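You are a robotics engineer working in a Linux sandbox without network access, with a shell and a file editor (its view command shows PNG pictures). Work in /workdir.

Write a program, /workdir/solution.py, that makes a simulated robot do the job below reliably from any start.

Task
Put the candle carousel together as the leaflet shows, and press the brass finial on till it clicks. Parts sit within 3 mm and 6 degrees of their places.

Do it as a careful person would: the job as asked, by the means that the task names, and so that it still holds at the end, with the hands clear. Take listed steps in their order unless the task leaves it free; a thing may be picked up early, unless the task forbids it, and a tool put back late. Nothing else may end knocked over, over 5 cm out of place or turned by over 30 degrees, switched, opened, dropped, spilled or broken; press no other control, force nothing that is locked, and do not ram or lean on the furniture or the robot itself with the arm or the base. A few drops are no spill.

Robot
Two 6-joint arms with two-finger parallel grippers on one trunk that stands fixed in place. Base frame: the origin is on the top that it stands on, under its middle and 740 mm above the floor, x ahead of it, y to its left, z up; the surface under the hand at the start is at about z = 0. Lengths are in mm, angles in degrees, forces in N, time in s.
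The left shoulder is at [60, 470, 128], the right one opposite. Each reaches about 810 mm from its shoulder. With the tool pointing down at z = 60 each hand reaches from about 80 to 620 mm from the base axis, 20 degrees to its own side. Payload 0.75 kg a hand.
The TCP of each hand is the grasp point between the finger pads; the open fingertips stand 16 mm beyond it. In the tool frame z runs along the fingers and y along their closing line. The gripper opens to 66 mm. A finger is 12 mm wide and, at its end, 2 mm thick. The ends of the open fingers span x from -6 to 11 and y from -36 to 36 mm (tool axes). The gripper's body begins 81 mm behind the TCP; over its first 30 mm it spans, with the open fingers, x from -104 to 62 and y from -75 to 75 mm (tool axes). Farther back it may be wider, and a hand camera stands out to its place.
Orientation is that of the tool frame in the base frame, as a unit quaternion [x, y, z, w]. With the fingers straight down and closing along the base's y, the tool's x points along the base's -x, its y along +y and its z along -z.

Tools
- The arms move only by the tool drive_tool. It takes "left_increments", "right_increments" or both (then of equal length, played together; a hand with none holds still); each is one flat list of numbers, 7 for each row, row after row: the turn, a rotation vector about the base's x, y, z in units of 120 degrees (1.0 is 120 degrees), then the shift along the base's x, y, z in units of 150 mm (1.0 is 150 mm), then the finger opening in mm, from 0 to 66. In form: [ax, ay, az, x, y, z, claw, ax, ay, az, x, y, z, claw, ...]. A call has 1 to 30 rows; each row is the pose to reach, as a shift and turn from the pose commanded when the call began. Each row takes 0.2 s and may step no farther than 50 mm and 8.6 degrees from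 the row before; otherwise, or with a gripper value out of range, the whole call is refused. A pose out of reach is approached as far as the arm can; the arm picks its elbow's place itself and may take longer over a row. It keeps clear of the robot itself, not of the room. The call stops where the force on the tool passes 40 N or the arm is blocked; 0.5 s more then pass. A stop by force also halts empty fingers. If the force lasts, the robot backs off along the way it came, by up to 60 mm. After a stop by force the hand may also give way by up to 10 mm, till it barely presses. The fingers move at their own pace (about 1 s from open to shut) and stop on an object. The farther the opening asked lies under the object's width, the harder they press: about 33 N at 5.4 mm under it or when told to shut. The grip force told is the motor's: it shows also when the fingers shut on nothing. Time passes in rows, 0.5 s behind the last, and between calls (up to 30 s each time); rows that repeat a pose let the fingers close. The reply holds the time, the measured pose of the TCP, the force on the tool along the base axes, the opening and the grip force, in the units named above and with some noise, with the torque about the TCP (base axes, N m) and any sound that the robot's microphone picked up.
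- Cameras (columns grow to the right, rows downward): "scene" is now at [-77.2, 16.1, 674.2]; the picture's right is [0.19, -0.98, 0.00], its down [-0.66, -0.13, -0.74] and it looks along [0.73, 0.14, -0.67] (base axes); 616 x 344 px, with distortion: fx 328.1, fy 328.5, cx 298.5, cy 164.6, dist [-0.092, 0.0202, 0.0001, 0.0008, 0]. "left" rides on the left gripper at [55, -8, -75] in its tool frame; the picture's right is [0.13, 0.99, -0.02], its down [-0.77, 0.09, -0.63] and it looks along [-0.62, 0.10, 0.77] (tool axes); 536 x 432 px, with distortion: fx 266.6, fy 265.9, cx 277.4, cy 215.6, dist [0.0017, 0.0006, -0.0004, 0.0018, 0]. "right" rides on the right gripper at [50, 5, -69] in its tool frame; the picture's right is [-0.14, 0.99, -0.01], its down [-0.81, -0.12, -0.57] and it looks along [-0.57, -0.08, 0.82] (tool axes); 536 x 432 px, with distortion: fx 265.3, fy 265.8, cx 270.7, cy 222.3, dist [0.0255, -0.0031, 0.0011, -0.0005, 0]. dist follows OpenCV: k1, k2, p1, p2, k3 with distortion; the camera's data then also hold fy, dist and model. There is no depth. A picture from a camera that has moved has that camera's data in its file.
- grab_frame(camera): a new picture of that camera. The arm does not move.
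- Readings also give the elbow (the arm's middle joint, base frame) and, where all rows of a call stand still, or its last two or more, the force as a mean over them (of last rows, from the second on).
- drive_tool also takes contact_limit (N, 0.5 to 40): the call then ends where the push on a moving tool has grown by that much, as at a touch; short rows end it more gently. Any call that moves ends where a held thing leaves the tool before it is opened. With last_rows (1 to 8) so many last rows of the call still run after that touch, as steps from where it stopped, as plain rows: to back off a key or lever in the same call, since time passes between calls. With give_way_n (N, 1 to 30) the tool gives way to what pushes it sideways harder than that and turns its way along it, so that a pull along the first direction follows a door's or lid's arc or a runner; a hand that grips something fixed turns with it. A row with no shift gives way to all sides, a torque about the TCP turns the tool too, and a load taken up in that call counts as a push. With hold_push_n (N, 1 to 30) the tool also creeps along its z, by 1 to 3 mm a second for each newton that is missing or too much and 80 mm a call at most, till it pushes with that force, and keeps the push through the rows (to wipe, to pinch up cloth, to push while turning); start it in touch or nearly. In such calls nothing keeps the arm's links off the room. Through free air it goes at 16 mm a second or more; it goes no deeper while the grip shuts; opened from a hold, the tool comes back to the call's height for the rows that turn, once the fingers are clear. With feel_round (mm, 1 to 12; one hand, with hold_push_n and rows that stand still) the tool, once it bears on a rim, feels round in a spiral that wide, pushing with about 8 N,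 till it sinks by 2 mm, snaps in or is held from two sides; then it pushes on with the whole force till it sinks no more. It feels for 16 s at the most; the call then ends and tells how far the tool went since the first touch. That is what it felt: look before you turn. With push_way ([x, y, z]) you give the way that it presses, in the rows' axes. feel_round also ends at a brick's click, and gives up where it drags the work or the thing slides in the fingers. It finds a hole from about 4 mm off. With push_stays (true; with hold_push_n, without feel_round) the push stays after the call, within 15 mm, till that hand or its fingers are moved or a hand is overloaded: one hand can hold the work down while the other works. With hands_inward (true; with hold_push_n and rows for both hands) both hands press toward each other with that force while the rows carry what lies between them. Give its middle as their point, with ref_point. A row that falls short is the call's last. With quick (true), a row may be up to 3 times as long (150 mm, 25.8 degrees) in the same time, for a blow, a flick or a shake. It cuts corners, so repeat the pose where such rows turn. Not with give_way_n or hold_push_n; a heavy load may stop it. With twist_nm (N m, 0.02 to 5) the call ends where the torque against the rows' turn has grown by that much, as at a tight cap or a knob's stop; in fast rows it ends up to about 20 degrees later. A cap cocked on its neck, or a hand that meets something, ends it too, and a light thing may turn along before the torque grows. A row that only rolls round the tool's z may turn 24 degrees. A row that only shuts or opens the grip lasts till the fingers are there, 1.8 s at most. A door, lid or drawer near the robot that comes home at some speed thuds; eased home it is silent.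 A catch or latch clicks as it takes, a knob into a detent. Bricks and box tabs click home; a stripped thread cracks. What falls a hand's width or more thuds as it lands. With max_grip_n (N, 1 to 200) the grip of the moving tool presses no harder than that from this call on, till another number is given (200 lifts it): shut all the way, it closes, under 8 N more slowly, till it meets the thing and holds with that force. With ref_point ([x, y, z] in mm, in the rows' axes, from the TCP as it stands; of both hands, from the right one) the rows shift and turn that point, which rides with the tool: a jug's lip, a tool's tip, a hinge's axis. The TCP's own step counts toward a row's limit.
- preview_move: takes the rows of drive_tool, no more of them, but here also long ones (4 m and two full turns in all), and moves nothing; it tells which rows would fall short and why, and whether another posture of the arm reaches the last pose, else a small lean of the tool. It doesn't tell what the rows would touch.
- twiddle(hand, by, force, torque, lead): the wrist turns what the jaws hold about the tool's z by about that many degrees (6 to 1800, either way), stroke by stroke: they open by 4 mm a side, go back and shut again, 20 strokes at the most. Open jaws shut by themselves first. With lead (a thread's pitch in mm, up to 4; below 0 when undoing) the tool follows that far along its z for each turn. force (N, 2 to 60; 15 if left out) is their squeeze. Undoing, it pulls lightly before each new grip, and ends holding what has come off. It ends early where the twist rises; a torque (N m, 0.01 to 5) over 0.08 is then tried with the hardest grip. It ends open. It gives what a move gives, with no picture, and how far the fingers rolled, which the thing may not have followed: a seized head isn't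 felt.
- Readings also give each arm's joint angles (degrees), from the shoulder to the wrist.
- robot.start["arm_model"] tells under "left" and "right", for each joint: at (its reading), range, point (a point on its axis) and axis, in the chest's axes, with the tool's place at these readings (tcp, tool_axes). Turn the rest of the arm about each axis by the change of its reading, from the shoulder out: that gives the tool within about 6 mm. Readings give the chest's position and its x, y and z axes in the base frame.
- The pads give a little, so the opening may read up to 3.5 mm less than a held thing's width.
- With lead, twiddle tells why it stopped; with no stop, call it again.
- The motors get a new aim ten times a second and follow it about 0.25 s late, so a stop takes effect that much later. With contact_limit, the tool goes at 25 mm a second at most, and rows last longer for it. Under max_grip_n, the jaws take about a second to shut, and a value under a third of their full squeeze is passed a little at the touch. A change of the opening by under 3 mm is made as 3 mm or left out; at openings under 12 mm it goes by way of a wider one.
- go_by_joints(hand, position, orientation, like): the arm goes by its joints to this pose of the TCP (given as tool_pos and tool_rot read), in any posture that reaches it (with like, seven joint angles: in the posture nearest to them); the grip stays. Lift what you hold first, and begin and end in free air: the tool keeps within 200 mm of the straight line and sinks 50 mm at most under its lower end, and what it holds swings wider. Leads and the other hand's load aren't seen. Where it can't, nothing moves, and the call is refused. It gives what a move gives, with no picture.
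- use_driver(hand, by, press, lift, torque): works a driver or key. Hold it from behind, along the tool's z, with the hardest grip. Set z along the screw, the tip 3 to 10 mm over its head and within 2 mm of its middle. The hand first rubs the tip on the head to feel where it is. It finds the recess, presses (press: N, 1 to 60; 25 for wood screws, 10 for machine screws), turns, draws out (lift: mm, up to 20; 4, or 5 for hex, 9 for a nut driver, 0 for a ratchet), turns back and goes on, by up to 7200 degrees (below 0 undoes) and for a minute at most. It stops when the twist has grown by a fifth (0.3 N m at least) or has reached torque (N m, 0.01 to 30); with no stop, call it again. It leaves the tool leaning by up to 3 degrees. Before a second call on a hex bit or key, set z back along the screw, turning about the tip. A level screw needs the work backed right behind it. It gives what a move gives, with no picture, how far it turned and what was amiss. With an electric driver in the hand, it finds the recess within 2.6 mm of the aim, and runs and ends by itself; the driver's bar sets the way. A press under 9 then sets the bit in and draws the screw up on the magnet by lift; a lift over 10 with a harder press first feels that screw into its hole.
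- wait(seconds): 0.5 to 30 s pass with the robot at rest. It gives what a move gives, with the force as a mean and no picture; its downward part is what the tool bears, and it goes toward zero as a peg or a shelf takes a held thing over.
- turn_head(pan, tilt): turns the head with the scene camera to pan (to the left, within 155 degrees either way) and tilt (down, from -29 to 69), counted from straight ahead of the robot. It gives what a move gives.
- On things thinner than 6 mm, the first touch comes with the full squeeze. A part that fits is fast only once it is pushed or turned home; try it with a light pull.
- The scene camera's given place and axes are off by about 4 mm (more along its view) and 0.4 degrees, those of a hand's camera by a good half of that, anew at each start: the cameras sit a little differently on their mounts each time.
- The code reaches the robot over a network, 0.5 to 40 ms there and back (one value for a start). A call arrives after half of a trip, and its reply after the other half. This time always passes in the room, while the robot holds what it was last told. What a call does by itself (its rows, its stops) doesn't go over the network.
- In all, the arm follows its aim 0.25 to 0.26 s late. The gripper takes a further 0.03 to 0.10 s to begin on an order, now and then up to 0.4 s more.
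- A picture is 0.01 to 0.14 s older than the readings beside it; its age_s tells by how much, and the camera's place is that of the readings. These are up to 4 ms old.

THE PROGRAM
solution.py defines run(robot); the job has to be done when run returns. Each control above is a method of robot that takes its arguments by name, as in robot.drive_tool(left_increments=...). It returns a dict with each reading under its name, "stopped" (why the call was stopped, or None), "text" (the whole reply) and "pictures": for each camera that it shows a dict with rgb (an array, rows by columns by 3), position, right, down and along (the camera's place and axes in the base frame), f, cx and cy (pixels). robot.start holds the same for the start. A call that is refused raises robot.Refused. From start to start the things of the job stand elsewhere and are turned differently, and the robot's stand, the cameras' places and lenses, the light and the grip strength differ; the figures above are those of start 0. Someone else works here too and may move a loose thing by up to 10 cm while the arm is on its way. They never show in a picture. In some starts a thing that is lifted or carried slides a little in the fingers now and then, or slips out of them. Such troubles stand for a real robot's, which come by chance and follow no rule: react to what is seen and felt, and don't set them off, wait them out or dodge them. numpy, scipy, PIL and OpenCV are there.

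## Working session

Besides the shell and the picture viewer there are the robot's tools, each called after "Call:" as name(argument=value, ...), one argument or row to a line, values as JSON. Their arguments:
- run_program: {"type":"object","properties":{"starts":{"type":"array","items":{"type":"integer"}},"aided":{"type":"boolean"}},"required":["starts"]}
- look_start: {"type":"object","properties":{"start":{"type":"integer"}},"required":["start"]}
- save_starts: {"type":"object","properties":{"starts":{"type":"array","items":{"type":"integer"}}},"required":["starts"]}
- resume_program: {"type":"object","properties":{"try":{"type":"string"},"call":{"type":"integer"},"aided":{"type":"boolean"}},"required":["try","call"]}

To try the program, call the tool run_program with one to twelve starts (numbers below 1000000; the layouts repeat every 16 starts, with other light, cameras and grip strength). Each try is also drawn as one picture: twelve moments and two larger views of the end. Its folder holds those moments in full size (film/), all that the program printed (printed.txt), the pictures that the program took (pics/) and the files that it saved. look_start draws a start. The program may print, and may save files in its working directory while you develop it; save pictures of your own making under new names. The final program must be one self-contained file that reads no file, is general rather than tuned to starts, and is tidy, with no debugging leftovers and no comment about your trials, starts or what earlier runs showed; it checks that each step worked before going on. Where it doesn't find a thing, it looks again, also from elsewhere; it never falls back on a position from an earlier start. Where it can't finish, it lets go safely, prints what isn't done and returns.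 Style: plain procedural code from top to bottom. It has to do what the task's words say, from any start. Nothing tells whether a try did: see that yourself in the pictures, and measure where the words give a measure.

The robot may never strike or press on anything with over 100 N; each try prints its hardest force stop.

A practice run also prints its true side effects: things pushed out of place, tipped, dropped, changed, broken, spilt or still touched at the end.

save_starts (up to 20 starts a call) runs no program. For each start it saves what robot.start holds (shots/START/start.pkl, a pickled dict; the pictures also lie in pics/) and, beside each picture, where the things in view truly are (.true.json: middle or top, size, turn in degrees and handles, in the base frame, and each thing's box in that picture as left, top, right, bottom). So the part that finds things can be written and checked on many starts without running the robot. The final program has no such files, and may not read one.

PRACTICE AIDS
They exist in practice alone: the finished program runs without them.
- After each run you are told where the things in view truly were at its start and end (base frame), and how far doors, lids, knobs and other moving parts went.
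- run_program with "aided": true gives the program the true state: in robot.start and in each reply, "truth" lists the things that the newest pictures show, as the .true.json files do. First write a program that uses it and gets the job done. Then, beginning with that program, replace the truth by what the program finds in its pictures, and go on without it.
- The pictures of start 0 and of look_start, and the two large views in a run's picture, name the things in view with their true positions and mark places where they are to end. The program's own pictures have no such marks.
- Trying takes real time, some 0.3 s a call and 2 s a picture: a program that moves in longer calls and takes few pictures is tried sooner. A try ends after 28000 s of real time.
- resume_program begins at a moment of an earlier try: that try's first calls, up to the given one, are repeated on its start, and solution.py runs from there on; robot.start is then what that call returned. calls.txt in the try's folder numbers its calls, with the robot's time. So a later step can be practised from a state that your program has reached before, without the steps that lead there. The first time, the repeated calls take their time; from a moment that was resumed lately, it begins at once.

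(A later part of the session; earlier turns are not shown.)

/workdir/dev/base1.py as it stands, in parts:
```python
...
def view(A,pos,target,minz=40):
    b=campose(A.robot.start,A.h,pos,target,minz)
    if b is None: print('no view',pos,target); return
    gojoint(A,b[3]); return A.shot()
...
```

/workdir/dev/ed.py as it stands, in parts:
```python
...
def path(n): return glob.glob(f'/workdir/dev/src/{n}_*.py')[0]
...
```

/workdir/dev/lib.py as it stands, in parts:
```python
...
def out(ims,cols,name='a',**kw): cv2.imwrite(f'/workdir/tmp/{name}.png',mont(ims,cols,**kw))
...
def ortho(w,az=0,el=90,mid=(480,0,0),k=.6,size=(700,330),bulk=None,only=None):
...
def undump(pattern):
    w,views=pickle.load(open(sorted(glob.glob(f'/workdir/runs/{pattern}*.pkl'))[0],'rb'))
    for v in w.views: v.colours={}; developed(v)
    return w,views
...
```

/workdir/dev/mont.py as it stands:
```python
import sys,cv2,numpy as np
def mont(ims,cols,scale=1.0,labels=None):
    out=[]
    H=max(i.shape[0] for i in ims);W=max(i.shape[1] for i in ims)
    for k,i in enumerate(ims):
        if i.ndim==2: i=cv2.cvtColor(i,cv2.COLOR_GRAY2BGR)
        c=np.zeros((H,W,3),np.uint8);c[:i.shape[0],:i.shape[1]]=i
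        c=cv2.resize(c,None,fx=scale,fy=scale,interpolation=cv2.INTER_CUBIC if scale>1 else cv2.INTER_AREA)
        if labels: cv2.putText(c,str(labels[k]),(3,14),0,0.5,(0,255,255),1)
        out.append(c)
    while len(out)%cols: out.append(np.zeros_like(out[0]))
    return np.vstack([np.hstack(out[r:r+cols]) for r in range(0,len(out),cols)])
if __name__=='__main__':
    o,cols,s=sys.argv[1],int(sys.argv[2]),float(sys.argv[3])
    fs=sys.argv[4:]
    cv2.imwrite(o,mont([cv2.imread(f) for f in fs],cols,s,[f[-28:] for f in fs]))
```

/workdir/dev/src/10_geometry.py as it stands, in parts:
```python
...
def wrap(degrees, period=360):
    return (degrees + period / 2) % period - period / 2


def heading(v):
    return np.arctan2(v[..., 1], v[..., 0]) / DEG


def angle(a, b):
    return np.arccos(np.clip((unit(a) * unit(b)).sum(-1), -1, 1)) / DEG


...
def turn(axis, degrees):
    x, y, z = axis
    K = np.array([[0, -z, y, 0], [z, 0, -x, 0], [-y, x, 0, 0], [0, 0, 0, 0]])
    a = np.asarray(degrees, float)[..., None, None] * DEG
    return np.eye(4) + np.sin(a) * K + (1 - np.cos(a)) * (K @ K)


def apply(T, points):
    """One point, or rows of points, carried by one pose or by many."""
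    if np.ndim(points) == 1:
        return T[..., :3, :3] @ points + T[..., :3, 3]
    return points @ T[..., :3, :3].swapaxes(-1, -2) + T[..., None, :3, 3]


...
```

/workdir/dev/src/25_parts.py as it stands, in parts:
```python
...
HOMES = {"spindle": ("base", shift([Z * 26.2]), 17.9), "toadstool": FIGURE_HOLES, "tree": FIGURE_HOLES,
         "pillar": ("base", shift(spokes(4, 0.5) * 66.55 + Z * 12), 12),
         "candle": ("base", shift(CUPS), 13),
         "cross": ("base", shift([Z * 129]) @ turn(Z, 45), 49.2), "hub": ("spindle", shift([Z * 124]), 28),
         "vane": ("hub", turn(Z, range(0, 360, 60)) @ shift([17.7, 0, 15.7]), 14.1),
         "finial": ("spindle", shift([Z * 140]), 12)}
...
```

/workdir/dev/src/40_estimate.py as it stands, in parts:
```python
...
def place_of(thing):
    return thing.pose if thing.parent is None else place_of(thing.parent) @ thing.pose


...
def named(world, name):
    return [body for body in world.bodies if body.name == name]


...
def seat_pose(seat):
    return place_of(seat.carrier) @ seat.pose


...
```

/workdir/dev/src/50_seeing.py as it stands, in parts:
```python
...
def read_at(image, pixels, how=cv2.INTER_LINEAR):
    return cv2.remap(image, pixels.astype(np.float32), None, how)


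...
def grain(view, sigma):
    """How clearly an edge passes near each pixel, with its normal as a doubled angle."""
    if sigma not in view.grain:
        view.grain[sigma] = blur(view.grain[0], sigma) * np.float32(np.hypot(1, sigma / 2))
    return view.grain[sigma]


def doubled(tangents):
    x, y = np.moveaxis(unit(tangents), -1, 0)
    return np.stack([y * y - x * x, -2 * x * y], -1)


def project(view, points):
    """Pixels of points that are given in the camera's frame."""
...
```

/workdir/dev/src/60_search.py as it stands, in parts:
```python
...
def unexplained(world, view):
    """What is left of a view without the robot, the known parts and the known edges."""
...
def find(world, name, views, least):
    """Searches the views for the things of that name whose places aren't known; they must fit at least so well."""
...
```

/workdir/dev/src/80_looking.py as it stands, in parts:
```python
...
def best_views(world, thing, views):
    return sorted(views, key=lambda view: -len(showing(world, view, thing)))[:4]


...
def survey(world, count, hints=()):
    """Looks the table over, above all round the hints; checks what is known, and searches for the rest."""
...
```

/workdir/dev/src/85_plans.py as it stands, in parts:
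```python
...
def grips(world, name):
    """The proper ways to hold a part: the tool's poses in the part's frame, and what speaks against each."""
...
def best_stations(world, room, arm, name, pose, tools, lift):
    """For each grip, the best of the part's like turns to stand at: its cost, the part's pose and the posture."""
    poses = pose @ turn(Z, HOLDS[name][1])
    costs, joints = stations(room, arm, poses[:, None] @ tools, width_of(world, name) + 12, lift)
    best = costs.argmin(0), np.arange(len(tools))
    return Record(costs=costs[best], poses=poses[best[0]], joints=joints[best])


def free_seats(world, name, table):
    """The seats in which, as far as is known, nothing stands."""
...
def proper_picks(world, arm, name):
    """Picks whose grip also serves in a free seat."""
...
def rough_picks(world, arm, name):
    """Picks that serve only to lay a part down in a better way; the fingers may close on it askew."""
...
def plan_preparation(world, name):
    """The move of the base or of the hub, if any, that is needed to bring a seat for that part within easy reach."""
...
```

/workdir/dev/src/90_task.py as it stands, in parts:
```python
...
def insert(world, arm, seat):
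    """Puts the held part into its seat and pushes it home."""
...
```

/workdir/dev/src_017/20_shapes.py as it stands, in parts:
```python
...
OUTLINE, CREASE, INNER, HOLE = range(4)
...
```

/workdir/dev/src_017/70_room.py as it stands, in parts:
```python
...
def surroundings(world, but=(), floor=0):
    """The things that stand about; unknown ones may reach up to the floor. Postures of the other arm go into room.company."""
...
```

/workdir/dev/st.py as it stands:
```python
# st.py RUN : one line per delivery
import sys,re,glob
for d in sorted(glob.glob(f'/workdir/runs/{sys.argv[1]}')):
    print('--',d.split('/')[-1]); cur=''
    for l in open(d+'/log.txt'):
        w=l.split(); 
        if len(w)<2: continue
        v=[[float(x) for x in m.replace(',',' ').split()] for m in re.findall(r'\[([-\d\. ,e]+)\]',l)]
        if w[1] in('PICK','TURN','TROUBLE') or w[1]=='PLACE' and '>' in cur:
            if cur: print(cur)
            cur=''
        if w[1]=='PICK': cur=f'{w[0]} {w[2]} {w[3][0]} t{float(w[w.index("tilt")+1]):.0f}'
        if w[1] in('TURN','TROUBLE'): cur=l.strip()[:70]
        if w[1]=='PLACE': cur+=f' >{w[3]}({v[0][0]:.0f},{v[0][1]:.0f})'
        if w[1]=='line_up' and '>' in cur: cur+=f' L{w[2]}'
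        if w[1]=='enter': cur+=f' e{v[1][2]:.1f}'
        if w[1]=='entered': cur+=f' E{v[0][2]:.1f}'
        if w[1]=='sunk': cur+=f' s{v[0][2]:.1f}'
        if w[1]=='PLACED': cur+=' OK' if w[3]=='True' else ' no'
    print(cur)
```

```bash
cd /workdir && python3 dev/st.py '022_start11[236]' | cut -c1-260
```

```text
-- 022_start112
#43 spindle r t36 >base(447,31) L3 e-3.8 E-3.9 s0.1 OK
#78 tree l t24 >spindle(468,50) L7 e0.0 e-0.2 L8 e0.1 e-0.0 L6 e0.0 e-0.2 L13 e0.4 e0.3 L13 e-0.3 e-0.2 L6 e-0.4 e-0.3 L2 e-0.0 e-0.1 L13 e0.1 e0.0 L13 e0.1 e-0.1 L13 e-0.3 e-0.5
#256 TROUBLE the tree did not go into its seat >spindle(467,50) L13 e-0.0 e-0.0 L13 e-0.2 e-0.3 L13 e-0.2 e-0.3 L13 e-0.4 e-0.4 L13 e-0.5 e-0.5 L13 e-0.1 e-0.1 L3 e-0.2 e-0.2 L0 e-0.1 e-0.2 L1 e0.0 e-0.1 L7 e-0.2 e-0.2
#427 TROUBLE the tree did not go into its seat >spindle(468,50) L7 e-0.1 e-0.2 L4 e-0.1 e-0.1 L3 e0.6 e0.0 L3 e-0.2 e-0.1 L13 e0.0 e0.0 L9 e1.1 e0.0 L13 e-0.3 e-0.4 L6 e-0.3 e-0.3 L13 e-0.1 e-0.1 L13 e-0.1 e-0.0
#591 TROUBLE the tree did not go into its seat >vane(471,388) L6 e0.9 e0.9 L5 e1.1 e1.0 L10 e1.2 e1.2 L11 e1.1 e1.1 L13 e1.1 e1.1 L10 e1.3 e1.3 L10 e1.4 e1.4 L13 e1.3 e1.3 L13 e1.1 e1.2 L4 e1.2 e1.2
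#759 TROUBLE the tree did not go into its seat >vane(471,388) L11 e1.0 e0.9 L10 e0.8 e0.8 L4 e1.1 e1.1 L5 e0.9 e0.9 L1 e0.8 e0.8 L13 e1.0 e1.0 L12 e0.9 e1.0 L9 e1.0 e0.9 L13 e0.9 e0.9 L4 e1.2 e1.1
#934 TROUBLE the tree did not go into its seat >vane(471,388) L9 e1.0 e1.0 L3 e1.1 e1.1 L10 e1.0 e0.9 L9 e1.0 e1.0 L2 e1.0 e1.0 L5 e1.0 e1.0 L7 e1.2 e1.2 L13 e1.1 e1.1 L6 e1.2 e1.1 L1 e1.0 e1.0
#1077 TROUBLE the tree did not go into its seat >vane(471,388) L2 e1.2 e1.2 L2 e1.1 e1.1 L8 e1.2 e1.1 L8 e1.4 e1.2 L5 e1.3 e1.2 L1 e1.3 e1.2 L2 e1.0 e1.0 L8 e1.1 e1.1 L6 e1.0 e1.0 L3 e1.1 e1.1
#1199 TROUBLE the tree did not go into its seat
-- 022_start113
#54 spindle r t36 >base(459,32) L13 e-5.5 E-5.6 s0.3 OK
#99 tree l t30 >spindle(484,54) L13 e0.2 e-0.0 L13 e0.1 e-0.3 L3 e-0.3 e-0.2 L13 e0.2 e0.1 L12 e-0.2 e-0.2 L10 e0.0 e-0.1 L5 e0.2 e0.0 L12 e0.2 e-0.0 L5 e-0.2 e-0.2 L5 e-0.2 e-0.2
#269 TROUBLE the tree did not go into its seat >spindle(482,54) L13 e0.1 e0.2 L13 e-0.2 e-0.1 L1 e-0.2 e-0.3 L2 e-0.0 e-0.1 L13 e-0.1 e-0.0 L1 e-0.4 e-0.3 L7 e-0.0 e-0.0 L3 e-0.2 e-0.2 L5 e0.0 e-0.1 L2 e-0.0 e-0.2
#412 TROUBLE the tree did not go into its seat >spindle(483,54) L0 e-0.1 e-0.2 L10 e0.1 e-0.1 L13 e0.2 e-0.0 L13 e0.0 e-0.1 L3 e0.1 e0.0 L13 e0.1 e0.0 L13 e0.0 e0.0 L13 e0.0 e-0.0 L1 e-0.1 e-0.4 L13 e0.2 e-0.1
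#584 TROUBLE the tree did not go into its seat >vane(421,409) L0 e1.0 e1.0 L13 e1.5 e1.5 L13 e1.5 e1.3 L13 e1.1 e1.4 L5 e3.0 e2.7 L3 e1.3 e1.4
#687 TROUBLE the tree slipped out of the fingers
#700 tree l t42 >spindle(483,53) L4 e-0.1 e-0.0 L2 e0.1 e0.1 L2 e0.1 e0.1 L13 e-0.2 e-0.3 L5 e-0.4 e-0.5 L10 e0.0 e0.1 L3 e0.0 e-0.0 L8 e-0.5 e-0.5 L4 e0.1 e0.0 L1 e-0.3 e-0.3
#824 TROUBLE the tree did not go into its seat >spindle(485,51) L13 e-0.0 e0.1 L6 e0.0 e0.1 L1 e-0.3 e-0.4 L13 e-0.1 e-0.2 L9 e0.2 e0.1 L7 e-0.1 e-0.1 L2 e-0.4 e-0.3 L13 e-0.2 e-0.3 L4 e-0.2 e-0.2 L13 e-0.0 e0.0
#997 TROUBLE the tree did not go into its seat >spindle(484,52) L2 e-0.2 e-0.2 L4 e0.0 e-0.1 L4 e-0.2 e-0.2 L4 e0.2 e0.2 L13 e0.1 e0.0 L4 e0.2 e0.1 L9 e-0.5 e-0.6 L11 e0.1 e-0.1 L6 e-0.1 e-0.1 L2 e-0.2 e-0.2
#1129 TROUBLE the tree did not go into its seat
-- 022_start116
#86 TURN base 0.00 [-50.  15.] 10.54 [('left', array([-42.,  53.,  47.
#116 spindle r t36 >base(421,-89) L1 e-2.7 e-4.2 E-4.2 s0.1 OK
#149 tree l t48 >spindle(446,-73) L3 e0.7 e0.1 L10 e-0.4 e-0.4 L4 e-0.3 e0.1 L13 e-0.1 e-0.1 L13 e-0.0 e-0.0 L3 e-0.0 e-0.0 L2 e-0.0 e-0.1 L2 e-0.1 e-0.2 L1 e-0.3 e-0.2 L5 e0.1 e-0.0
#286 TROUBLE the tree did not go into its seat >spindle(447,-75) L5 e0.2 e-0.3 L13 e0.4 e0.4 L3 e0.8 e0.1 L11 e-0.4 e-0.4 L13 e0.0 e-0.1 L13 e-0.1 e-0.1 L13 e0.3 e0.3 L13 e-0.4 e-0.4 L11 e-0.3 e-0.3 L13 e0.3 e0.1
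#480 TROUBLE the tree did not go into its seat >spindle(448,-77) L13 e0.1 e-0.0 L13 e0.0 e-0.0 L13 e-0.1 e-0.1 L13 e0.2 e-0.0 L13 e-0.2 e-0.3 L1 e0.0 e0.0 L13 e-0.3 e-0.3 L13 e-0.0 e-0.2 L12 e0.0 e0.0 L13 e-0.1 e-0.5
#687 TROUBLE the tree did not go into its seat >vane(467,268) L9 e1.6 e1.8 L11 e1.7 e1.7 L13 e1.9 e1.9 L2 e1.8 e1.7 L8 e1.8 e1.7 L13 e1.6 e1.5 L2 e1.7 e1.6 L5 e2.0 e2.0 L8 e1.8 e1.7 L3 e1.9 e1.9
#842 TROUBLE the tree did not go into its seat >table(254,347) no
#864 tree l t54 >spindle(449,-80) L13 e-0.2 e-0.3 L10 e-0.0 e-0.1 L13 e-0.2 e-0.1 L7 e-0.3 e-0.5 L13 e0.1 e0.1 L2 e-0.1 e-0.1
#979 TROUBLE the tree did not go into its seat >spindle(450,-83) L12 e0.6 e0.1 L13 e0.8 e0.3 L13 e-0.0 e-0.1 L10 e-0.2 e-0.2 L13 e0.1 e0.7 L13 e-0.2 e-0.1 L13 e0.2 e0.1 L13 e-0.2 e-0.1 L1 e0.0 e0.0 L12 e0.0 e0.1
#1178 TROUBLE the tree did not go into its seat >spindle(449,-81) L11 e0.1 e0.1 L13 e0.1 e-0.1 L13 e0.1 e0.2 L6 e0.2 e-0.1 L13 e0.5 e0.1 L13 e-0.1 e-0.1 L13 e0.2 e0.3 L13 e0.4 e0.4 L3 e-0.1 e-0.1 L3 e0.2 e-0.0
#1364 TROUBLE the tree did not go into its seat
```

```bash
cd /workdir && python3 dev/st.py '022_start11[45789]' | cut -c1-150
```

```text
-- 022_start114
#58 spindle r t36 >base(465,-66) L13 e-3.8 E-3.7 s0.3 OK
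#102 tree l t42 >spindle(488,-48) L2 e-0.8 e-6.4 E-6.5 s-0.6 OK
#138 TURN base -39.85 [-13.  16.] 15.69 [('left', array([-42.,  36.,  
#161 toadstool l t36 >spindle(424,-53) L9 e-3.8 E-3.8 s0.2 OK
#203 pillar r t42 >base(463,-115) L6 e-4.1 E-4.0 s-0.0 OK
#240 pillar r t42 >base(443,11) L5 e-3.1 E-3.1 s0.4 OK
#278 pillar r t36 >base(390,-62) L13 e-0.2 e-0.1 L13 e-0.3 e-0.9 L13 e-1.4 e-5.1 E-5.1 s-0.1 OK
#363 pillar r t30 >base(516,-42) L11 e-3.0 e-4.8 E-4.7 s0.1 OK
#410 candle r t12 >base(404,-118) L13 e-1.4 e-5.0 E-5.0 s1.2 s-0.1 OK
#459 candle r t24 >base(519,-101) L3 e-2.5 e-4.1 E-3.8 s2.3 s1.8 s0.4 OK
#496 candle r t30 >base(386,-3) L1 e-3.0 e-4.0 E-4.0 s0.8 s0.4 OK
#532 TURN base 70.00 [-10.  10.] 10.05 [('left', array([-35.,  58.,  4
#551 candle r t18 >base(402,31) L13 e-1.4 e-3.6 E-3.9 s0.3 no
#599 candle l t6 >base(402,31) L2 e-3.2 E-3.1 s-0.0 OK
#636 cross r t12 >base(444,-41) L5 e-6.1 E-6.0 L2 e-3.7 E-3.7 s-0.7 OK
#680 hub l t30
#683 TROUBLE the hub is not where it was
#696 hub l t36 >spindle(444,-41) L4 e-7.3 E-7.3 s1.5 s1.5 s1.5 s1.4 OK
#735 vane l t24 >hub(439,-25) L1 e-5.1 E-5.2 s0.0 OK
#768 TURN hub -53.85 [0. 0.] 5.07 [('right', array([ 41.,  41.,  48., 
#781 vane l t24 >hub(435,-26) L13 e-1.3 e-3.2 E-2.9 s2.6 s-0.2 OK
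#827 TURN hub -68.90 [0. 0.] 5.47 [('right', array([ 46.,  34.,  58., 
#840 vane l t30 >hub(436,-25) L13 e-3.9 E-4.2 s-0.1 OK
#887 TURN hub -66.79 [-0. -0.] 5.76 [('right', array([ 47.,  34.,  58.
#900 vane l t42 >hub(435,-26) L3 e-3.5 E-3.6 s1.0 s-1.1 OK
#935 TURN hub -74.85 [0. 0.] 5.82 [('right', array([ 45.,  35.,  56., 
#949 vane l t30 >hub(436,-26) L13 e-0.9 e-1.8 L13 e-3.2 E-3.3 s0.6 OK
#1015 TURN hub -68.82 [ 0. -0.] 4.86 [('right', array([ 45.,  27.,  65
#1029 vane l t42 >hub(435,-26) L13 e-3.0 E-2.9 s-0.3 OK
#1079 finial l t60 >spindle(445,-40) L13 e-1.2 e-1.5 L13 e-3.1 E-3.4 s1.2 s1.0 s0.1 OK
-- 022_start115
#55 spindle r t36 >base(444,-64) L10 e-5.6 E-5.6 s0.5 OK
#96 tree l t42 >spindle(469,-44) L13 e-0.0 e-0.4 L3 e0.0 e0.0 L13 e0.6 e-0.2 L13 e1.2 e0.3 L8 e0.2 e0.0 L13 e-0.0 e-0.2 L13 e-0.2 e-0.2 L0 e-0.1 e-0.0
#279 TROUBLE the tree did not go into its seat >spindle(470,-46) L8 e-0.1 e-0.0 L13 e-0.2 e-0.3 L13 e-0.1 e-0.3 L11 e-0.4 e-0.4 L13 e0.2 e0.0 L13 e-0.
#464 TROUBLE the tree did not go into its seat >spindle(471,-48) L7 e3.5 e3.5 L13 e-0.1 e0.2 L3 e-8.0 E-8.2 s0.0 OK
#532 TURN base -23.28 [-14.   5.] 21.91 [('left', array([-40.,  40.,  
#551 toadstool l t36 >spindle(404,-73) L13 e-3.7 E-3.8 s0.4 OK
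#597 pillar r t42 >base(444,-127) L1 e-4.8 E-4.6 s0.6 OK
#636 pillar r t42 >base(419,7) L13 e-4.3 E-4.5 s0.5 OK
#684 pillar r t42 >base(365,-73) L13 e-4.8 E-4.9 s0.3 OK
#732 pillar r t24 >base(499,-48) L9 e-3.6 E-3.6 s0.1 OK
#777 candle r t18 >base(382,-133) L13 e-1.8 e-4.4 E-4.5 s0.5 OK
#824 candle r t18 >base(359,-10) L9 e-1.4 e-4.9 E-4.8 s0.7 s0.7 s0.7 s0.7 OK
#869 candle r t24 >base(505,-111) L13 e-4.2 E-4.1 s0.6 no
#913 candle r t24 >base(482,13) L8 e-2.4 e-5.5 E-5.3 s3.9 s1.4 s0.9 s0.8 no
#958 candle r t30 >base(505,-111) L6 e-3.3 E-3.4 s0.1 OK
#994 candle l t42 >base(482,13) L13 e-0.8 e-4.0 E-4.0 s3.6 s1.6 s1.1 s0.1 OK
#1044 cross r t12 >base(432,-60) L2 e-4.3 E-4.6 L2 e-5.7 E-5.8 s-0.2 OK
#1088 hub l t36 >spindle(432,-60) L9 e-5.9 E-6.1 s0.7 OK
#1134 vane l t24 >hub(424,-43) L4 e-1.4 e-3.9 E-4.0 s0.9 s0.1 OK
#1170 TURN hub -59.70 [0. 0.] 5.31 [('right', array([ 43.,  37.,  49.,
#1184 vane l t24 >hub(423,-44) L11 e-4.7 E-4.4 s0.0 OK
#1230 TURN hub -66.87 [ 0. -0.] 5.41 [('right', array([ 48.,  32.,  55
#1246 vane l t24 >hub(423,-44) L3 e-4.7 E-5.1 s-0.2 OK
#1281 TURN hub -66.23 [0. 0.] 5.37 [('right', array([ 47.,  33.,  55.,
#1296 vane l t24 >hub(422,-45) L3 e-5.9 E-5.5 s1.2 s-6.1 OK
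#1331 TURN hub -73.88 [ 0. -0.] 5.45 [('right', array([ 46.,  34.,  52
#1346 vane l t7 >table(328,441) no
#1366 vane l t30 >hub(422,-45) L0 e-2.4 e-8.4 E-8.7 s-0.5 OK
#1398 TURN hub -73.53 [ 0. -0.] 5.12 [('right', array([ 44.,  21.,  71
#1414 TROUBLE no grip reaches the vane
#1427 TROUBLE no grip reaches the vane
#1441 TROUBLE no grip reaches the vane
#1455 TROUBLE no grip reaches the vane
#1466 TROUBLE no grip reaches the vane
-- 022_start117
#55 spindle r t36 >base(421,-94) L3 e-3.1 E-3.2 s0.2 OK
#87 tree l t42 >spindle(447,-78) L7 e-4.1 E-3.8 s-0.7 OK
#129 toadstool l t42 >spindle(395,-111) L13 e-5.8 E-5.4 s0.5 OK
#175 pillar r t42 >base(464,-146) L2 e-4.1 E-4.0 s-0.1 OK
#211 pillar r t42 >base(378,-43) L4 e-3.6 E-3.5 s0.2 OK
#248 pillar r t42 >base(369,-137) L1 e-1.6 e-4.8 E-4.5 s0.2 OK
#285 pillar r t18 >base(473,-51) L11 e-3.1 E-3.6 s3.0 s0.2 OK
#330 candle r t12 >base(413,-181) L7 e-1.3 e-4.2 E-3.9 s0.3 OK
#369 candle r t12 >base(335,-86) L1 e-2.4 e-4.2 E-3.9 s1.9 s1.4 s0.8 s0.4 OK
#407 candle r t6 >base(508,-102) L4 e-3.2 E-3.4 s3.5 s1.8 s0.2 OK
#444 TROUBLE no grip reaches the candle
#456 TROUBLE no grip reaches the candle
#467 TROUBLE no grip reaches the candle
#478 TROUBLE no grip reaches the candle
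#489 TROUBLE no grip reaches the candle
#500 TROUBLE no grip reaches the candle
#511 TROUBLE no grip reaches the candle
-- 022_start118
#46 spindle r t36 >base(465,-41) L13 e-4.5 E-4.7 s0.0 OK
#92 tree l t42 >spindle(489,-21) L3 e-7.0 E-6.7 s-0.4 OK
#128 toadstool l t42 >spindle(443,-61) L6 e-5.2 E-5.3 s-0.0 OK
#166 pillar r t42 >base(513,-87) L9 e-3.8 E-3.4 s0.3 OK
#209 pillar r t42 >base(418,6) L7 e-2.9 e-6.0 E-6.0 s0.3 OK
#248 pillar r t42 >base(419,-88) L5 e-4.1 E-4.0 s0.2 OK
#284 pillar l t66 >base(511,7) L1 e-4.5 E-4.6 s-0.3 OK
#318 candle r t18 >base(380,-42) L13 e-3.2 E-3.0 s0.3 OK
#366 candle r t18 >base(467,-127) L3 e-1.5 e-3.9 E-3.7 s2.7 s2.4 s2.0 s0.3 OK
#404 TURN base -56.00 [-36.  28.] 11.79 [('left', array([-47.,  29., 1
#426 candle r t24 >base(494,-81) L0 e-1.4 e-4.4 E-4.5 s0.6 OK
#460 TURN base -70.00 [-10.  20.] 8.59 [('left', array([-55.,  23.,  9
#482 candle r t48 >base(505,-30) L2 e-2.4 e-2.9 e-4.5 E-4.5 s2.5 s0.3 OK
#520 cross r t18 >base(422,-5) L5 e-6.2 E-6.4 L8 e-4.8 E-4.7 s-0.1 OK
#574 hub l t24 >spindle(422,-5)
#588 TROUBLE a move stopped short: stopped (left hand): the held thing
#600 hub l t24 >spindle(422,-5) L13 e-3.3 E-3.4 s0.3 OK
#645 vane l t18 >hub(420,12) L9 e-6.8 E-6.9 s-0.3 OK
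#684 TURN hub -41.66 [0. 0.] 5.22 [('right', array([ 47.,  39.,  49., 
#697 vane l t12 >hub(413,11) L2 e-2.0 e-3.6 E-4.3 s-0.5 OK
#734 TURN hub -53.42 [ 0. -0.] 5.98 [('left', array([-49.,  15.,  91.,
#745 vane l t12 >hub(409,8) L13 e-7.2 E-7.5 s-0.1 OK
#790 TURN hub -63.00 [ 0. -0.] 5.94 [('left', array([-53.,  17.,  85.,
#803 vane l t42 >hub(418,-22) L2 e-5.7 E-5.6 s0.3 OK
#838 vane l t60 >table(253,413) no
#859 vane l t24 >table(340,488) no
#881 vane l t30 >hub(409,5) L5 e-4.1 E-4.3 s-0.6 OK
#918 TURN hub -92.84 [ 0. -0.] 5.17 [('right', array([ 42.,  23.,  74.
#931 vane l t117
#941 TROUBLE there is no place for the vane
#957 TROUBLE there is no place for the vane
#970 TROUBLE there is no place for the vane
#983 TROUBLE there is no place for the vane
#999 TROUBLE there is no place for the vane
#1014 TROUBLE there is no place for the vane
-- 022_start119
#72 TURN base 0.00 [-90. -40.] 10.59 [('left', array([-30.,  30.,  86.
#90 spindle r t36 >base(390,55) L2 e-2.6 e-6.0 E-5.9 s0.4 OK
#124 tree l t30 >spindle(413,74) L2 e-2.8 e-6.0 E-6.0 s-1.0 OK
#161 toadstool l t30 >spindle(367,37) L1 e-3.3 E-3.0 s0.2 OK
#196 pillar r t42 >base(348,106) L2 e-3.8 E-3.8 s-0.1 OK
#233 pillar r t42 >base(432,6) L13 e-1.0 e-3.6 E-3.5 s0.3 OK
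#283 pillar r t42 >base(340,14) L10 e-2.2 e-4.6 E-4.5 s0.0 OK
#326 pillar r t60 >base(440,97) L7 e-6.5 E-6.6 s0.0 OK
#364 candle r t24 >base(382,-28) L8 e-1.2 e-4.3 E-4.3 s2.0 s0.8 s0.5 OK
#408 candle r t24 >base(307,63) L13 e-3.7 E-3.6 s4.5 s2.1 s0.8 s0.4 OK
#459 TURN base -56.00 [ 0. -4.] 10.72 [('left', array([-38.,  21., 102
#480 candle r t18 >base(439,-19) L13 e-3.1 E-3.2 s3.8 s3.4 s1.3 s0.5 OK
#530 TURN base -70.00 [-5.  0.] 8.05 [('left', array([-45.,  14., 138.
#553 candle r t36 >base(465,6) L2 e-2.5 e-4.2 E-4.1 s0.4 OK
#591 cross r t30 >base(393,51) L8 e-4.4 E-4.6 L9 e-5.3 E2.0 L6 e-5.0 E-5.1 s0.8 s0.3 OK
#658 hub l t12 >spindle(394,51) L13 e-0.2 e-0.2 L1 e-5.2 E-5.4 s0.7 s0.6 OK
#711 vane l t0 >hub(392,68) L13 e-4.5 E-4.7 s2.0 s-1.2 OK
#757 TURN hub -38.30 [0. 0.] 4.95 [('left', array([-44.,  20.,  75., -
#769 vane l t6 >hub(385,66) L3 e-4.2 E-4.1 s-1.9
#804 TROUBLE the vane is not where it was put
#834 TURN hub -68.28 [0. 0.] 4.98 [('left', array([-49.,  15.,  83.,  
#847 vane l t6 >hub(383,65) L10 e-4.2 E-4.6 s0.9 s-0.5 OK
#890 TURN hub -71.31 [0. 0.] 4.95 [('left', array([-50.,  16.,  81.,  
#901 vane l t6 >hub(384,65) L5 e-5.9 E-6.2 s1.5 s-0.9 OK
#937 TURN hub -71.59 [ 0. -0.] 4.95 [('left', array([-50.,  13.,  86.,
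#950 vane l t6 >hub(385,66) L11 e-1.6 e-4.4 E-4.9 s-0.1 OK
#994 TURN hub -69.02 [0. 0.] 4.96 [('left', array([-49.,  14.,  85.,  
#1008 vane l t18 >hub(385,66) L13 e-1.4 e-1.6 L13 e-3.4 E-4.0 s-0.3 OK
#1076 finial l t66 >spindle(393,52) L0 e-5.3 E-5.7 s1.2 s1.0 s0.9 s-0.1 OK
```

```bash
cd /workdir; cat dev/snaps.py; sed -n '/^#78 PICK/,/^#125/p' runs/022_start112/log.txt | cut -c1-170 | head -70; python3 dev/snaps.py 022_start112 78 135
```

```text
# snaps.py RUN first last [tags] : montage of dev snapshots -> tmp/a.png
import sys,pickle,glob,cv2,numpy as np
d=glob.glob(f'/workdir/runs/{sys.argv[1]}')[0]; a,b=int(sys.argv[2]),int(sys.argv[3]); tags=sys.argv[4:]
f=open(d+'/snaps.pkl','rb'); T=[]
while True:
    try: c,tag,name,j=pickle.load(f)
    except EOFError: break
    if a<=c<=b and (tag in tags or name in tags or not tags and tag!='survey'):
        im=cv2.imdecode(np.frombuffer(j,np.uint8),1)
        if tag=='survey': cv2.imwrite('/workdir/tmp/a.png',im); sys.exit()
        T+=np.split(im,im.shape[1]//320,1)
print(len(T)); T=T[:18]; n=min(6,len(T)); T+=[T[0]*0]*(-len(T)%n)
cv2.imwrite('/workdir/tmp/a.png',np.vstack([np.hstack(T[i:i+n]) for i in range(0,len(T),n)]))
#78 PICK tree left [465. 461.   0.] 0.59 [  -9.   29.   89.   17.   81. -141.] tilt 24.00 [-0.   0.  34.3] 50.10 15.51 32.00
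#80 swing left [-23.  33.  72. -43.  85.  -1.] err [ 0.01  0.27 -0.21  0.02  0.3   0.03]
#81 swing left [-12.  32.  73.   4.  87. -31.] err [ 0.12  0.19 -0.01 -0.11  0.07  0.3 ]
#82 swing left [ -12.   31.   79.   16.   88. -142.] err [-0.03  0.17 -0.09  0.25  0.16 -0.06]
#83 track tree True 0.73 132 [ 0.51 -0.17 -0.45  0.02 -0.04  0.57]
#84 glide left [-18.  24. -18.] err [0.08 1.1  0.57] F [8.1, -2.4, -0.2]
#85 track tree True 0.76 132 [-0.22  0.1   0.23 -0.31 -0.09  1.31]
#86 glide left [-3.  3. -6.] err [ 0.82 -0.03  0.84] F [7.9, -1.7, -0.9]
#87 line_up 1 [-0.39 -0.38 -0.73]
#88 gap 19.20 24.10
#89 glide left [ 0.  0. 22.] err [-0.88  0.17 -0.7 ] F [-1.9, -0.1, -4.0]
#90 glide left [ 2. -2. 14.] err [-0.27 -1.31  0.72] F [-0.7, -0.6, -4.3]
#90 === step 4 t 125.90 real 301 cpu 56 size 92.69 seated 1 unknown []
#91 track tree True 0.72 121 [-0.4  -0.37  0.32 -0.14 -0.04  0.25]
#91 PLACE tree spindle [468.  50.  27.] 0.06 [-38.  47.  50. -23.  77.  77.] 15.96 32.00
#93 swing right [51. 21. 72. 11. 85. -9.] err [-0.04 -0.21  0.1  -0.04 -0.3   0.18]
#94 swing right [26. 53. 52. 63. 85. -8.] err [ 0.03 -0.17 -0.02 -0.33  0.22  0.15]
#95 still base 0.81 276
#95 track spindle True 0.78 348 [ 0.48  0.63  0.09 -0.13  0.12  0.38]
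#96 swing left [-10.  37.  52.  16.  86. -43.] err [-0.05 -0.17  0.1   0.01 -0.26  0.05]
#97 swing left [-22.  41.  49.  16.  84.  14.] err [ 0.18 -0.06 -0.12 -0.39 -0.2   0.09]
#98 swing left [-35.  44.  48. -23.  82.  78.] err [-0.02  0.09 -0.4  -0.04 -0.42 -0.14]
#100 still base 0.82 456
#100 track spindle True 0.79 591 [-0.17 -0.16  0.11 -0.1   0.07  0.35]
#100 track tree True 0.64 168 [-0.03  0.46  0.35 -0.13 -0.06  0.03]
#101 glide left [-13. -26. -21.] err [ 1.77 -2.4   6.71] F [-0.4, 0.2, 2.8]
#102 glide left [ -2.   2. -14.] err [-0.82 -2.14  0.35] F [1.7, -2.3, 1.8]
#104 still base 0.86 406
#104 track spindle True 0.80 559 [-0.16 -0.06  0.21 -0.12  0.07  0.31]
#104 track tree True 0.68 209 [-0.01  0.14  0.07  0.01 -0.05 -0.27]
#111 line_up 7 [-0.21 -0.13 -1.16]
#112 enter [0. 0. 0.] [-0.74  0.47  0.04] F [-2.2, 1.4, 3.2]
#113 enter [0. 0. 0.] [-0.48  0.07 -0.24] F [-7.1, 6.2, 2.6]
#114 glide left [0. 0. 6.] err [ 0.65 -0.4  -0.16] F [-1.1, 1.5, -4.1]
#116 still base 0.86 403
#116 track spindle True 0.81 559 [ 0.15 -0.02  0.04 -0.12  0.04  0.21]
#116 track tree True 0.69 209 [-0.02  0.07  0.16  0.03 -0.08 -0.24]
#124 line_up 8 [ 0.15  0.17 -0.44]
#125 enter [0. 0. 0.] [ 1.17 -1.39  0.15] F [-6.5, 6.0, 3.2]
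13
```

View /workdir/tmp/a.png

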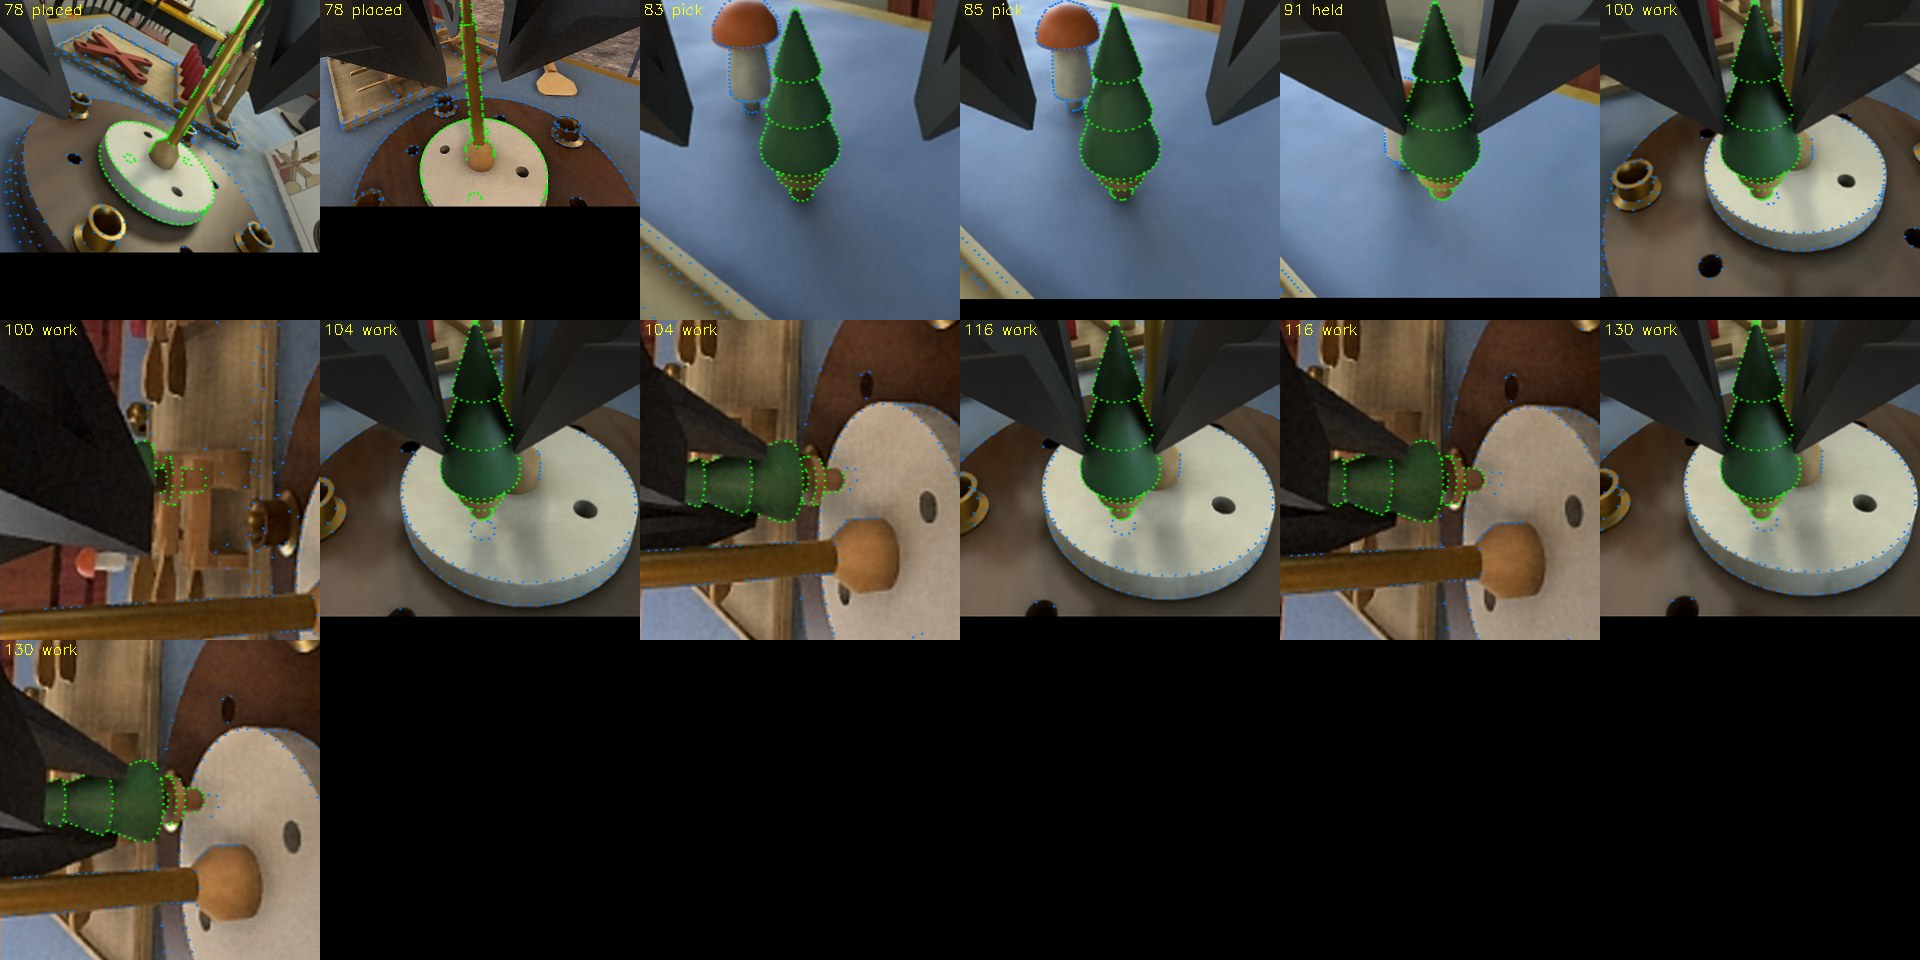

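```bash
cd /workdir && python3 dev/snaps.py 022_start112 600 630 work; cp tmp/a.png tmp/b1.png; python3 dev/snaps.py 022_start116 695 730 work; python3 -c "
import cv2,numpy as np
a=cv2.imread('tmp/b1.png')[:320,:1280];b=cv2.imread('tmp/a.png')[:320,:1280];cv2.imwrite('tmp/a.png',np.vstack([a,b]))"
```

```text
6
6
```

View /workdir/tmp/a.png

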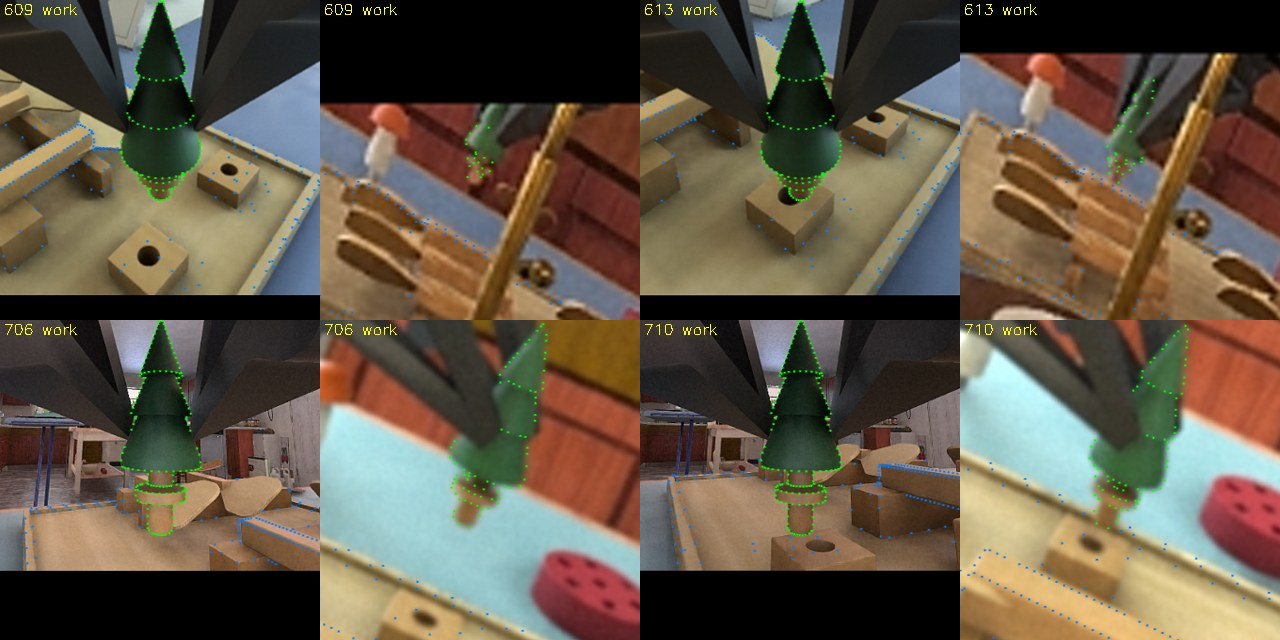

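```bash
cd /workdir && cat > tmp/t5.py <<'EOF'
import sys; sys.path.insert(0,'dev')
from lib import *
def holes(rotor, poses, leftovers, sigma):
    form = rotor.shape
    rims, score = (form.kind == HOLE) & (form.first[:, 2] > 0), 0
    for left in leftovers:
        pixels, onward = (project(left.view, apply(left.back @ poses, points[rims])) for points in (form.point, form.point + form.along))
        score += ((read_at(grain(left.view, sigma), pixels) * doubled(onward - pixels)).sum(2) * read_at(left.open, pixels)).mean(1)
    return score
def dark(rotor, poses, leftovers, sigma):
    form = rotor.shape
    rims, score = (form.kind == HOLE) & (form.first[:, 2] > 0), 0
    for left in leftovers:
        inner, outer = (project(left.view, apply(left.back @ poses, form.point[rims] + form.outward[rims] * mm)) for mm in (-2, 2))
        inside, around = (read_at(left.view.light, pixels)[..., 0] + 0.004 for pixels in (inner, outer))
        score += (np.tanh(3*(around - inside) / (around + inside)) * read_at(left.open, inner)).mean(1)
    return score
import re
for d in sorted(glob.glob('runs/02[12]_start*')):
    fs=sorted(glob.glob(d+'/world_*survey.pkl'))
    if not fs: continue
    w,views=undump(fs[0][5:-4])
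    for n in ('pillar tray','vane tray'): find(w,n,views,.25)
    o=d[-3:]
    for n,per in (('spindle',180),('hub',60),('base',90)):
        find(w,n,views,.45); r=named(w,n)[0]
        if not r.known: o+=' | none'; continue
        L=[unexplained(w,v) for v in best_views(w,r,views)]; a=np.arange(-per/2,per/2,2); P=place_of(r)@turn(Z,a); o+=f' | {n} {heading(place_of(r)[:3,0]):4.0f}'
        for f in (holes,dark):
            s=f(r,P,L,1.5); i=s.argmax(); o+=f'  {a[i]:3.0f} {s[i]:.2f}/{s[abs(wrap(a-a[i],per))>15].max():.2f}'
    print(o,flush=True)
EOF
python3 tmp/t5.py
```

```text
100 | spindle  -93    0 1.65/0.27    0 3.18/0.33 | hub  105    0 1.75/0.93    0 3.69/0.68 | base  -14   -1 1.43/0.44    1 2.27/0.15
102 | spindle   94    0 1.41/0.21    0 2.94/0.35 | hub  138    0 1.50/0.86    0 3.53/0.65 | base    1   -1 0.98/0.50    1 2.15/0.32
103 | spindle   93    0 1.94/0.16    0 3.51/0.26 | hub  -74    0 1.52/0.94    0 2.35/0.58 | base   -5   -1 1.23/0.43    1 2.21/0.25
104 | spindle   83    0 0.98/0.28    0 2.50/0.19 | hub  -40    0 1.28/0.95    0 2.73/0.63 | base  -15   -1 1.05/0.28   -1 2.04/0.06
106 | spindle  118  -26 1.27/0.21  -28 2.83/0.39 | hub  -68    0 1.44/0.96    0 3.15/0.64 | base   -8   -1 1.15/0.37   -1 2.42/0.13
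107 | spindle   90    0 1.73/0.11    0 3.32/0.35 | hub   94    0 1.48/0.77    0 2.83/0.65 | base   -5   -1 1.18/0.45   -1 2.46/0.29
108 | spindle  -27  -62 1.29/0.23  -64 2.34/0.20 | hub  -68    0 2.10/1.30    0 3.09/0.56 | base    8    1 1.42/0.16    1 2.76/0.17
109 | spindle  -90    0 1.72/0.09    0 3.26/0.28 | hub   79  -24 0.14/0.12  -26 -0.16/-0.35 | base    9    1 0.79/0.50    1 1.83/0.25
110 | spindle   94    0 1.37/0.17    0 2.82/0.14 | none | base    5   -1 1.32/0.19    1 2.17/0.16
t96 | spindle   60   34 1.80/0.12   34 3.27/0.40 | hub   19  -30 0.74/0.72    0 1.18/0.44 | base  -14   -1 1.04/0.50    1 2.02/0.28
t98 | spindle  -93    0 1.02/0.69   -2 1.97/0.10 | hub -171   -2 1.18/0.89    0 1.91/0.44 | base    0    1 0.91/0.48   -1 2.16/0.30
t99 | spindle   84    0 1.54/0.32    0 2.74/0.38 | hub  101    0 1.78/0.94    0 3.43/0.68 | base  -15    1 0.98/0.34   -1 1.85/0.21
112 | spindle  -86    0 1.96/0.14    0 3.79/0.21 | hub   79    0 1.33/0.91    0 2.82/0.59 | base  -14   -1 0.95/0.59   -1 1.93/0.21
113 | spindle -106   16 1.14/0.13   16 2.44/0.44 | hub  135    0 1.79/1.00    0 3.13/0.58 | base   -9   -1 0.80/0.38    1 1.89/0.17
114 | spindle   86    0 1.46/0.10    0 2.98/0.41 | hub  129    0 1.24/0.96    0 2.53/0.54 | base   -0   -1 0.99/0.47    1 2.16/0.41
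115 | spindle   83    0 1.99/0.19    0 3.14/0.31 | hub -139    0 2.10/0.95    0 3.57/0.65 | base  -15    1 1.21/0.36    1 2.43/0.21
116 | spindle  -93    0 1.43/0.19    0 3.02/0.23 | hub   45    0 1.52/0.90    0 2.91/0.53 | base  -15   -1 1.12/0.24    1 2.45/0.24
117 | spindle   86    0 1.60/0.12    0 3.30/0.26 | hub  117    0 1.40/0.84    0 2.33/0.50 | base   -5    1 0.99/0.43   -1 1.85/0.19
118 | spindle -138   52 1.40/0.11   52 3.08/0.35 | hub   18    0 1.70/0.81    0 3.21/0.57 | base    1    1 1.14/0.33    1 2.30/0.14
119 | spindle -103   16 1.31/0.11   16 3.21/0.08 | hub -134    0 1.11/0.59    0 2.61/0.63 | base   -5    1 1.19/0.45   -1 2.04/0.11
```

```bash
cd /workdir && cat > tmp/t6.py <<'EOF'
import sys; sys.path.insert(0,'dev')
from lib import *
w,_=undump('022_start117/world_0444')
name='candle'
for p in named(w,name): print(place_of(p)[:3,3],p.pose[2,2],bool(p.seat),p.known)
print(plan_preparation(w,name))
held=grips(w,name); room=surroundings(w)
for arm in w.arms:
    for seat in free_seats(w,name,HOMES):
        c=best_stations(w,room,arm,name,seat_pose(seat),held.tools,seat.depth+12).costs+held.costs
        print(arm.name,seat_pose(seat)[:3,3],[(round(c[i],1),round(angle(held.tools[i][:3,2],-Z))) for i in np.argsort(c)[:8]])
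    for p in named(w,name):
        if not p.seat:
            c=best_stations(w,surroundings(w,[p]),arm,name,place_of(p),held.tools,25).costs
            print(' pick',[(round(c[i],1),round(angle(held.tools[i][:3,2],-Z))) for i in np.argsort(c) if np.isfinite(c[i])])
    print([round(p.cost,1) for p in proper_picks(w,arm,name)],[round(p.cost,1) for p in rough_picks(w,arm,name)][:5])
out([ortho(w)],1)
EOF
python3 tmp/t6.py; grep -n "find" runs/022_start117/log.txt | cut -c1-100
```

```text
[335.23 -86.34  22.02] 1.0 True True
[ 413.88 -181.16   22.06] 1.0 True True
[ 508.52 -102.37   22.69] 0.9987079833267588 True True
[693.28  74.21 -10.61] 0.020604292903953186 False True
None
left [430.05  -7.68  22.04] [(np.float64(0.0), 30), (np.float64(0.0), 36), (np.float64(0.0), 24), (np.float64(0.0), 18), (np.float64(0.1), 42), (np.float64(0.1), 12), (np.float64(0.3), 48), (np.float64(0.5), 30)]
 pick []
[np.float64(inf), np.float64(inf), np.float64(inf), np.float64(inf)] [np.float64(inf), np.float64(inf), np.float64(inf), np.float64(inf), np.float64(inf)]
right [430.05  -7.68  22.04] [(np.float64(0.9), 18), (np.float64(1.7), 18), (np.float64(1.9), 12), (np.float64(2.1), 12), (np.float64(2.5), 18), (np.float64(2.8), 24), (np.float64(5.0), 12), (np.float64(5.9), 12)]
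 pick []
[np.float64(inf), np.float64(inf), np.float64(inf), np.float64(inf)] [np.float64(inf), np.float64(inf), np.float64(inf), np.float64(inf), np.float64(inf)]
3:#7 find base [418. -95.  11.] 0.35 0.63 303 0.63
4:#7 find leaflet [188. -74.  87.] 0.34 0.83 385 0.84
45:#44 find pillar tray [ 449. -367.    4.] 0.28 0.47 1348 0.48
46:#44 find vane tray [508. 150.   4.] 0.27 0.47 1324 0.48
47:#44 find spindle [ 526. -442.   29.] 0.47 0.75 651 0.76
48:#44 find cross [ 535. -312.   18.] 0.30 0.81 935 0.83
49:#44 find hub [577. 359.   2.] 0.52 0.77 362 0.78
50:#44 find toadstool [449. 360.  29.] 0.36 0.81 164 0.79
51:#44 find candle [ 406. -335.   39.] 0.29 0.75 141 0.72
52:#44 find candle [ 392. -271.   37.] 0.27 0.78 138 0.71
53:#44 find candle [ 399. -456.   38.] 0.27 0.73 126 0.68
54:#44 find pillar [ 345. -272.   71.] 0.24 0.64 392 0.62
55:#44 find vane [565.  54.  28.] 0.29 0.69 365 0.69
56:#44 find vane [573. 117.  26.] 0.29 0.68 372 0.68
57:#44 find vane [419.  71.  28.] 0.26 0.69 404 0.68
58:#44 find vane [580. 178.  26.] 0.28 0.67 330 0.68
59:#44 find vane [435. 193.  25.] 0.23 0.68 380 0.66
60:#44 find vane [435. 192.  20.] 0.20 0.63 178 0.65
61:#44 find finial [392. 360.   4.] 0.19 0.71 173 0.64
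62:#44 find tree [476. 235.  34.] 0.16 0.61 240 0.54
63:#44 find candle [688. 107.  -1.] 0.09 0.69 145 0.56
64:#44 find vane [428. 132.  27.] 0.24 0.66 294 0.63
65:#44 find pillar [ 341. -333.   71.] 0.17 0.53 341 0.48
66:#44 find pillar [ 337. -392.   72.] 0.20 0.52 288 0.46
108:#55 find pillar [ 335. -452.   72.] 0.28 0.50 264 0.50
```

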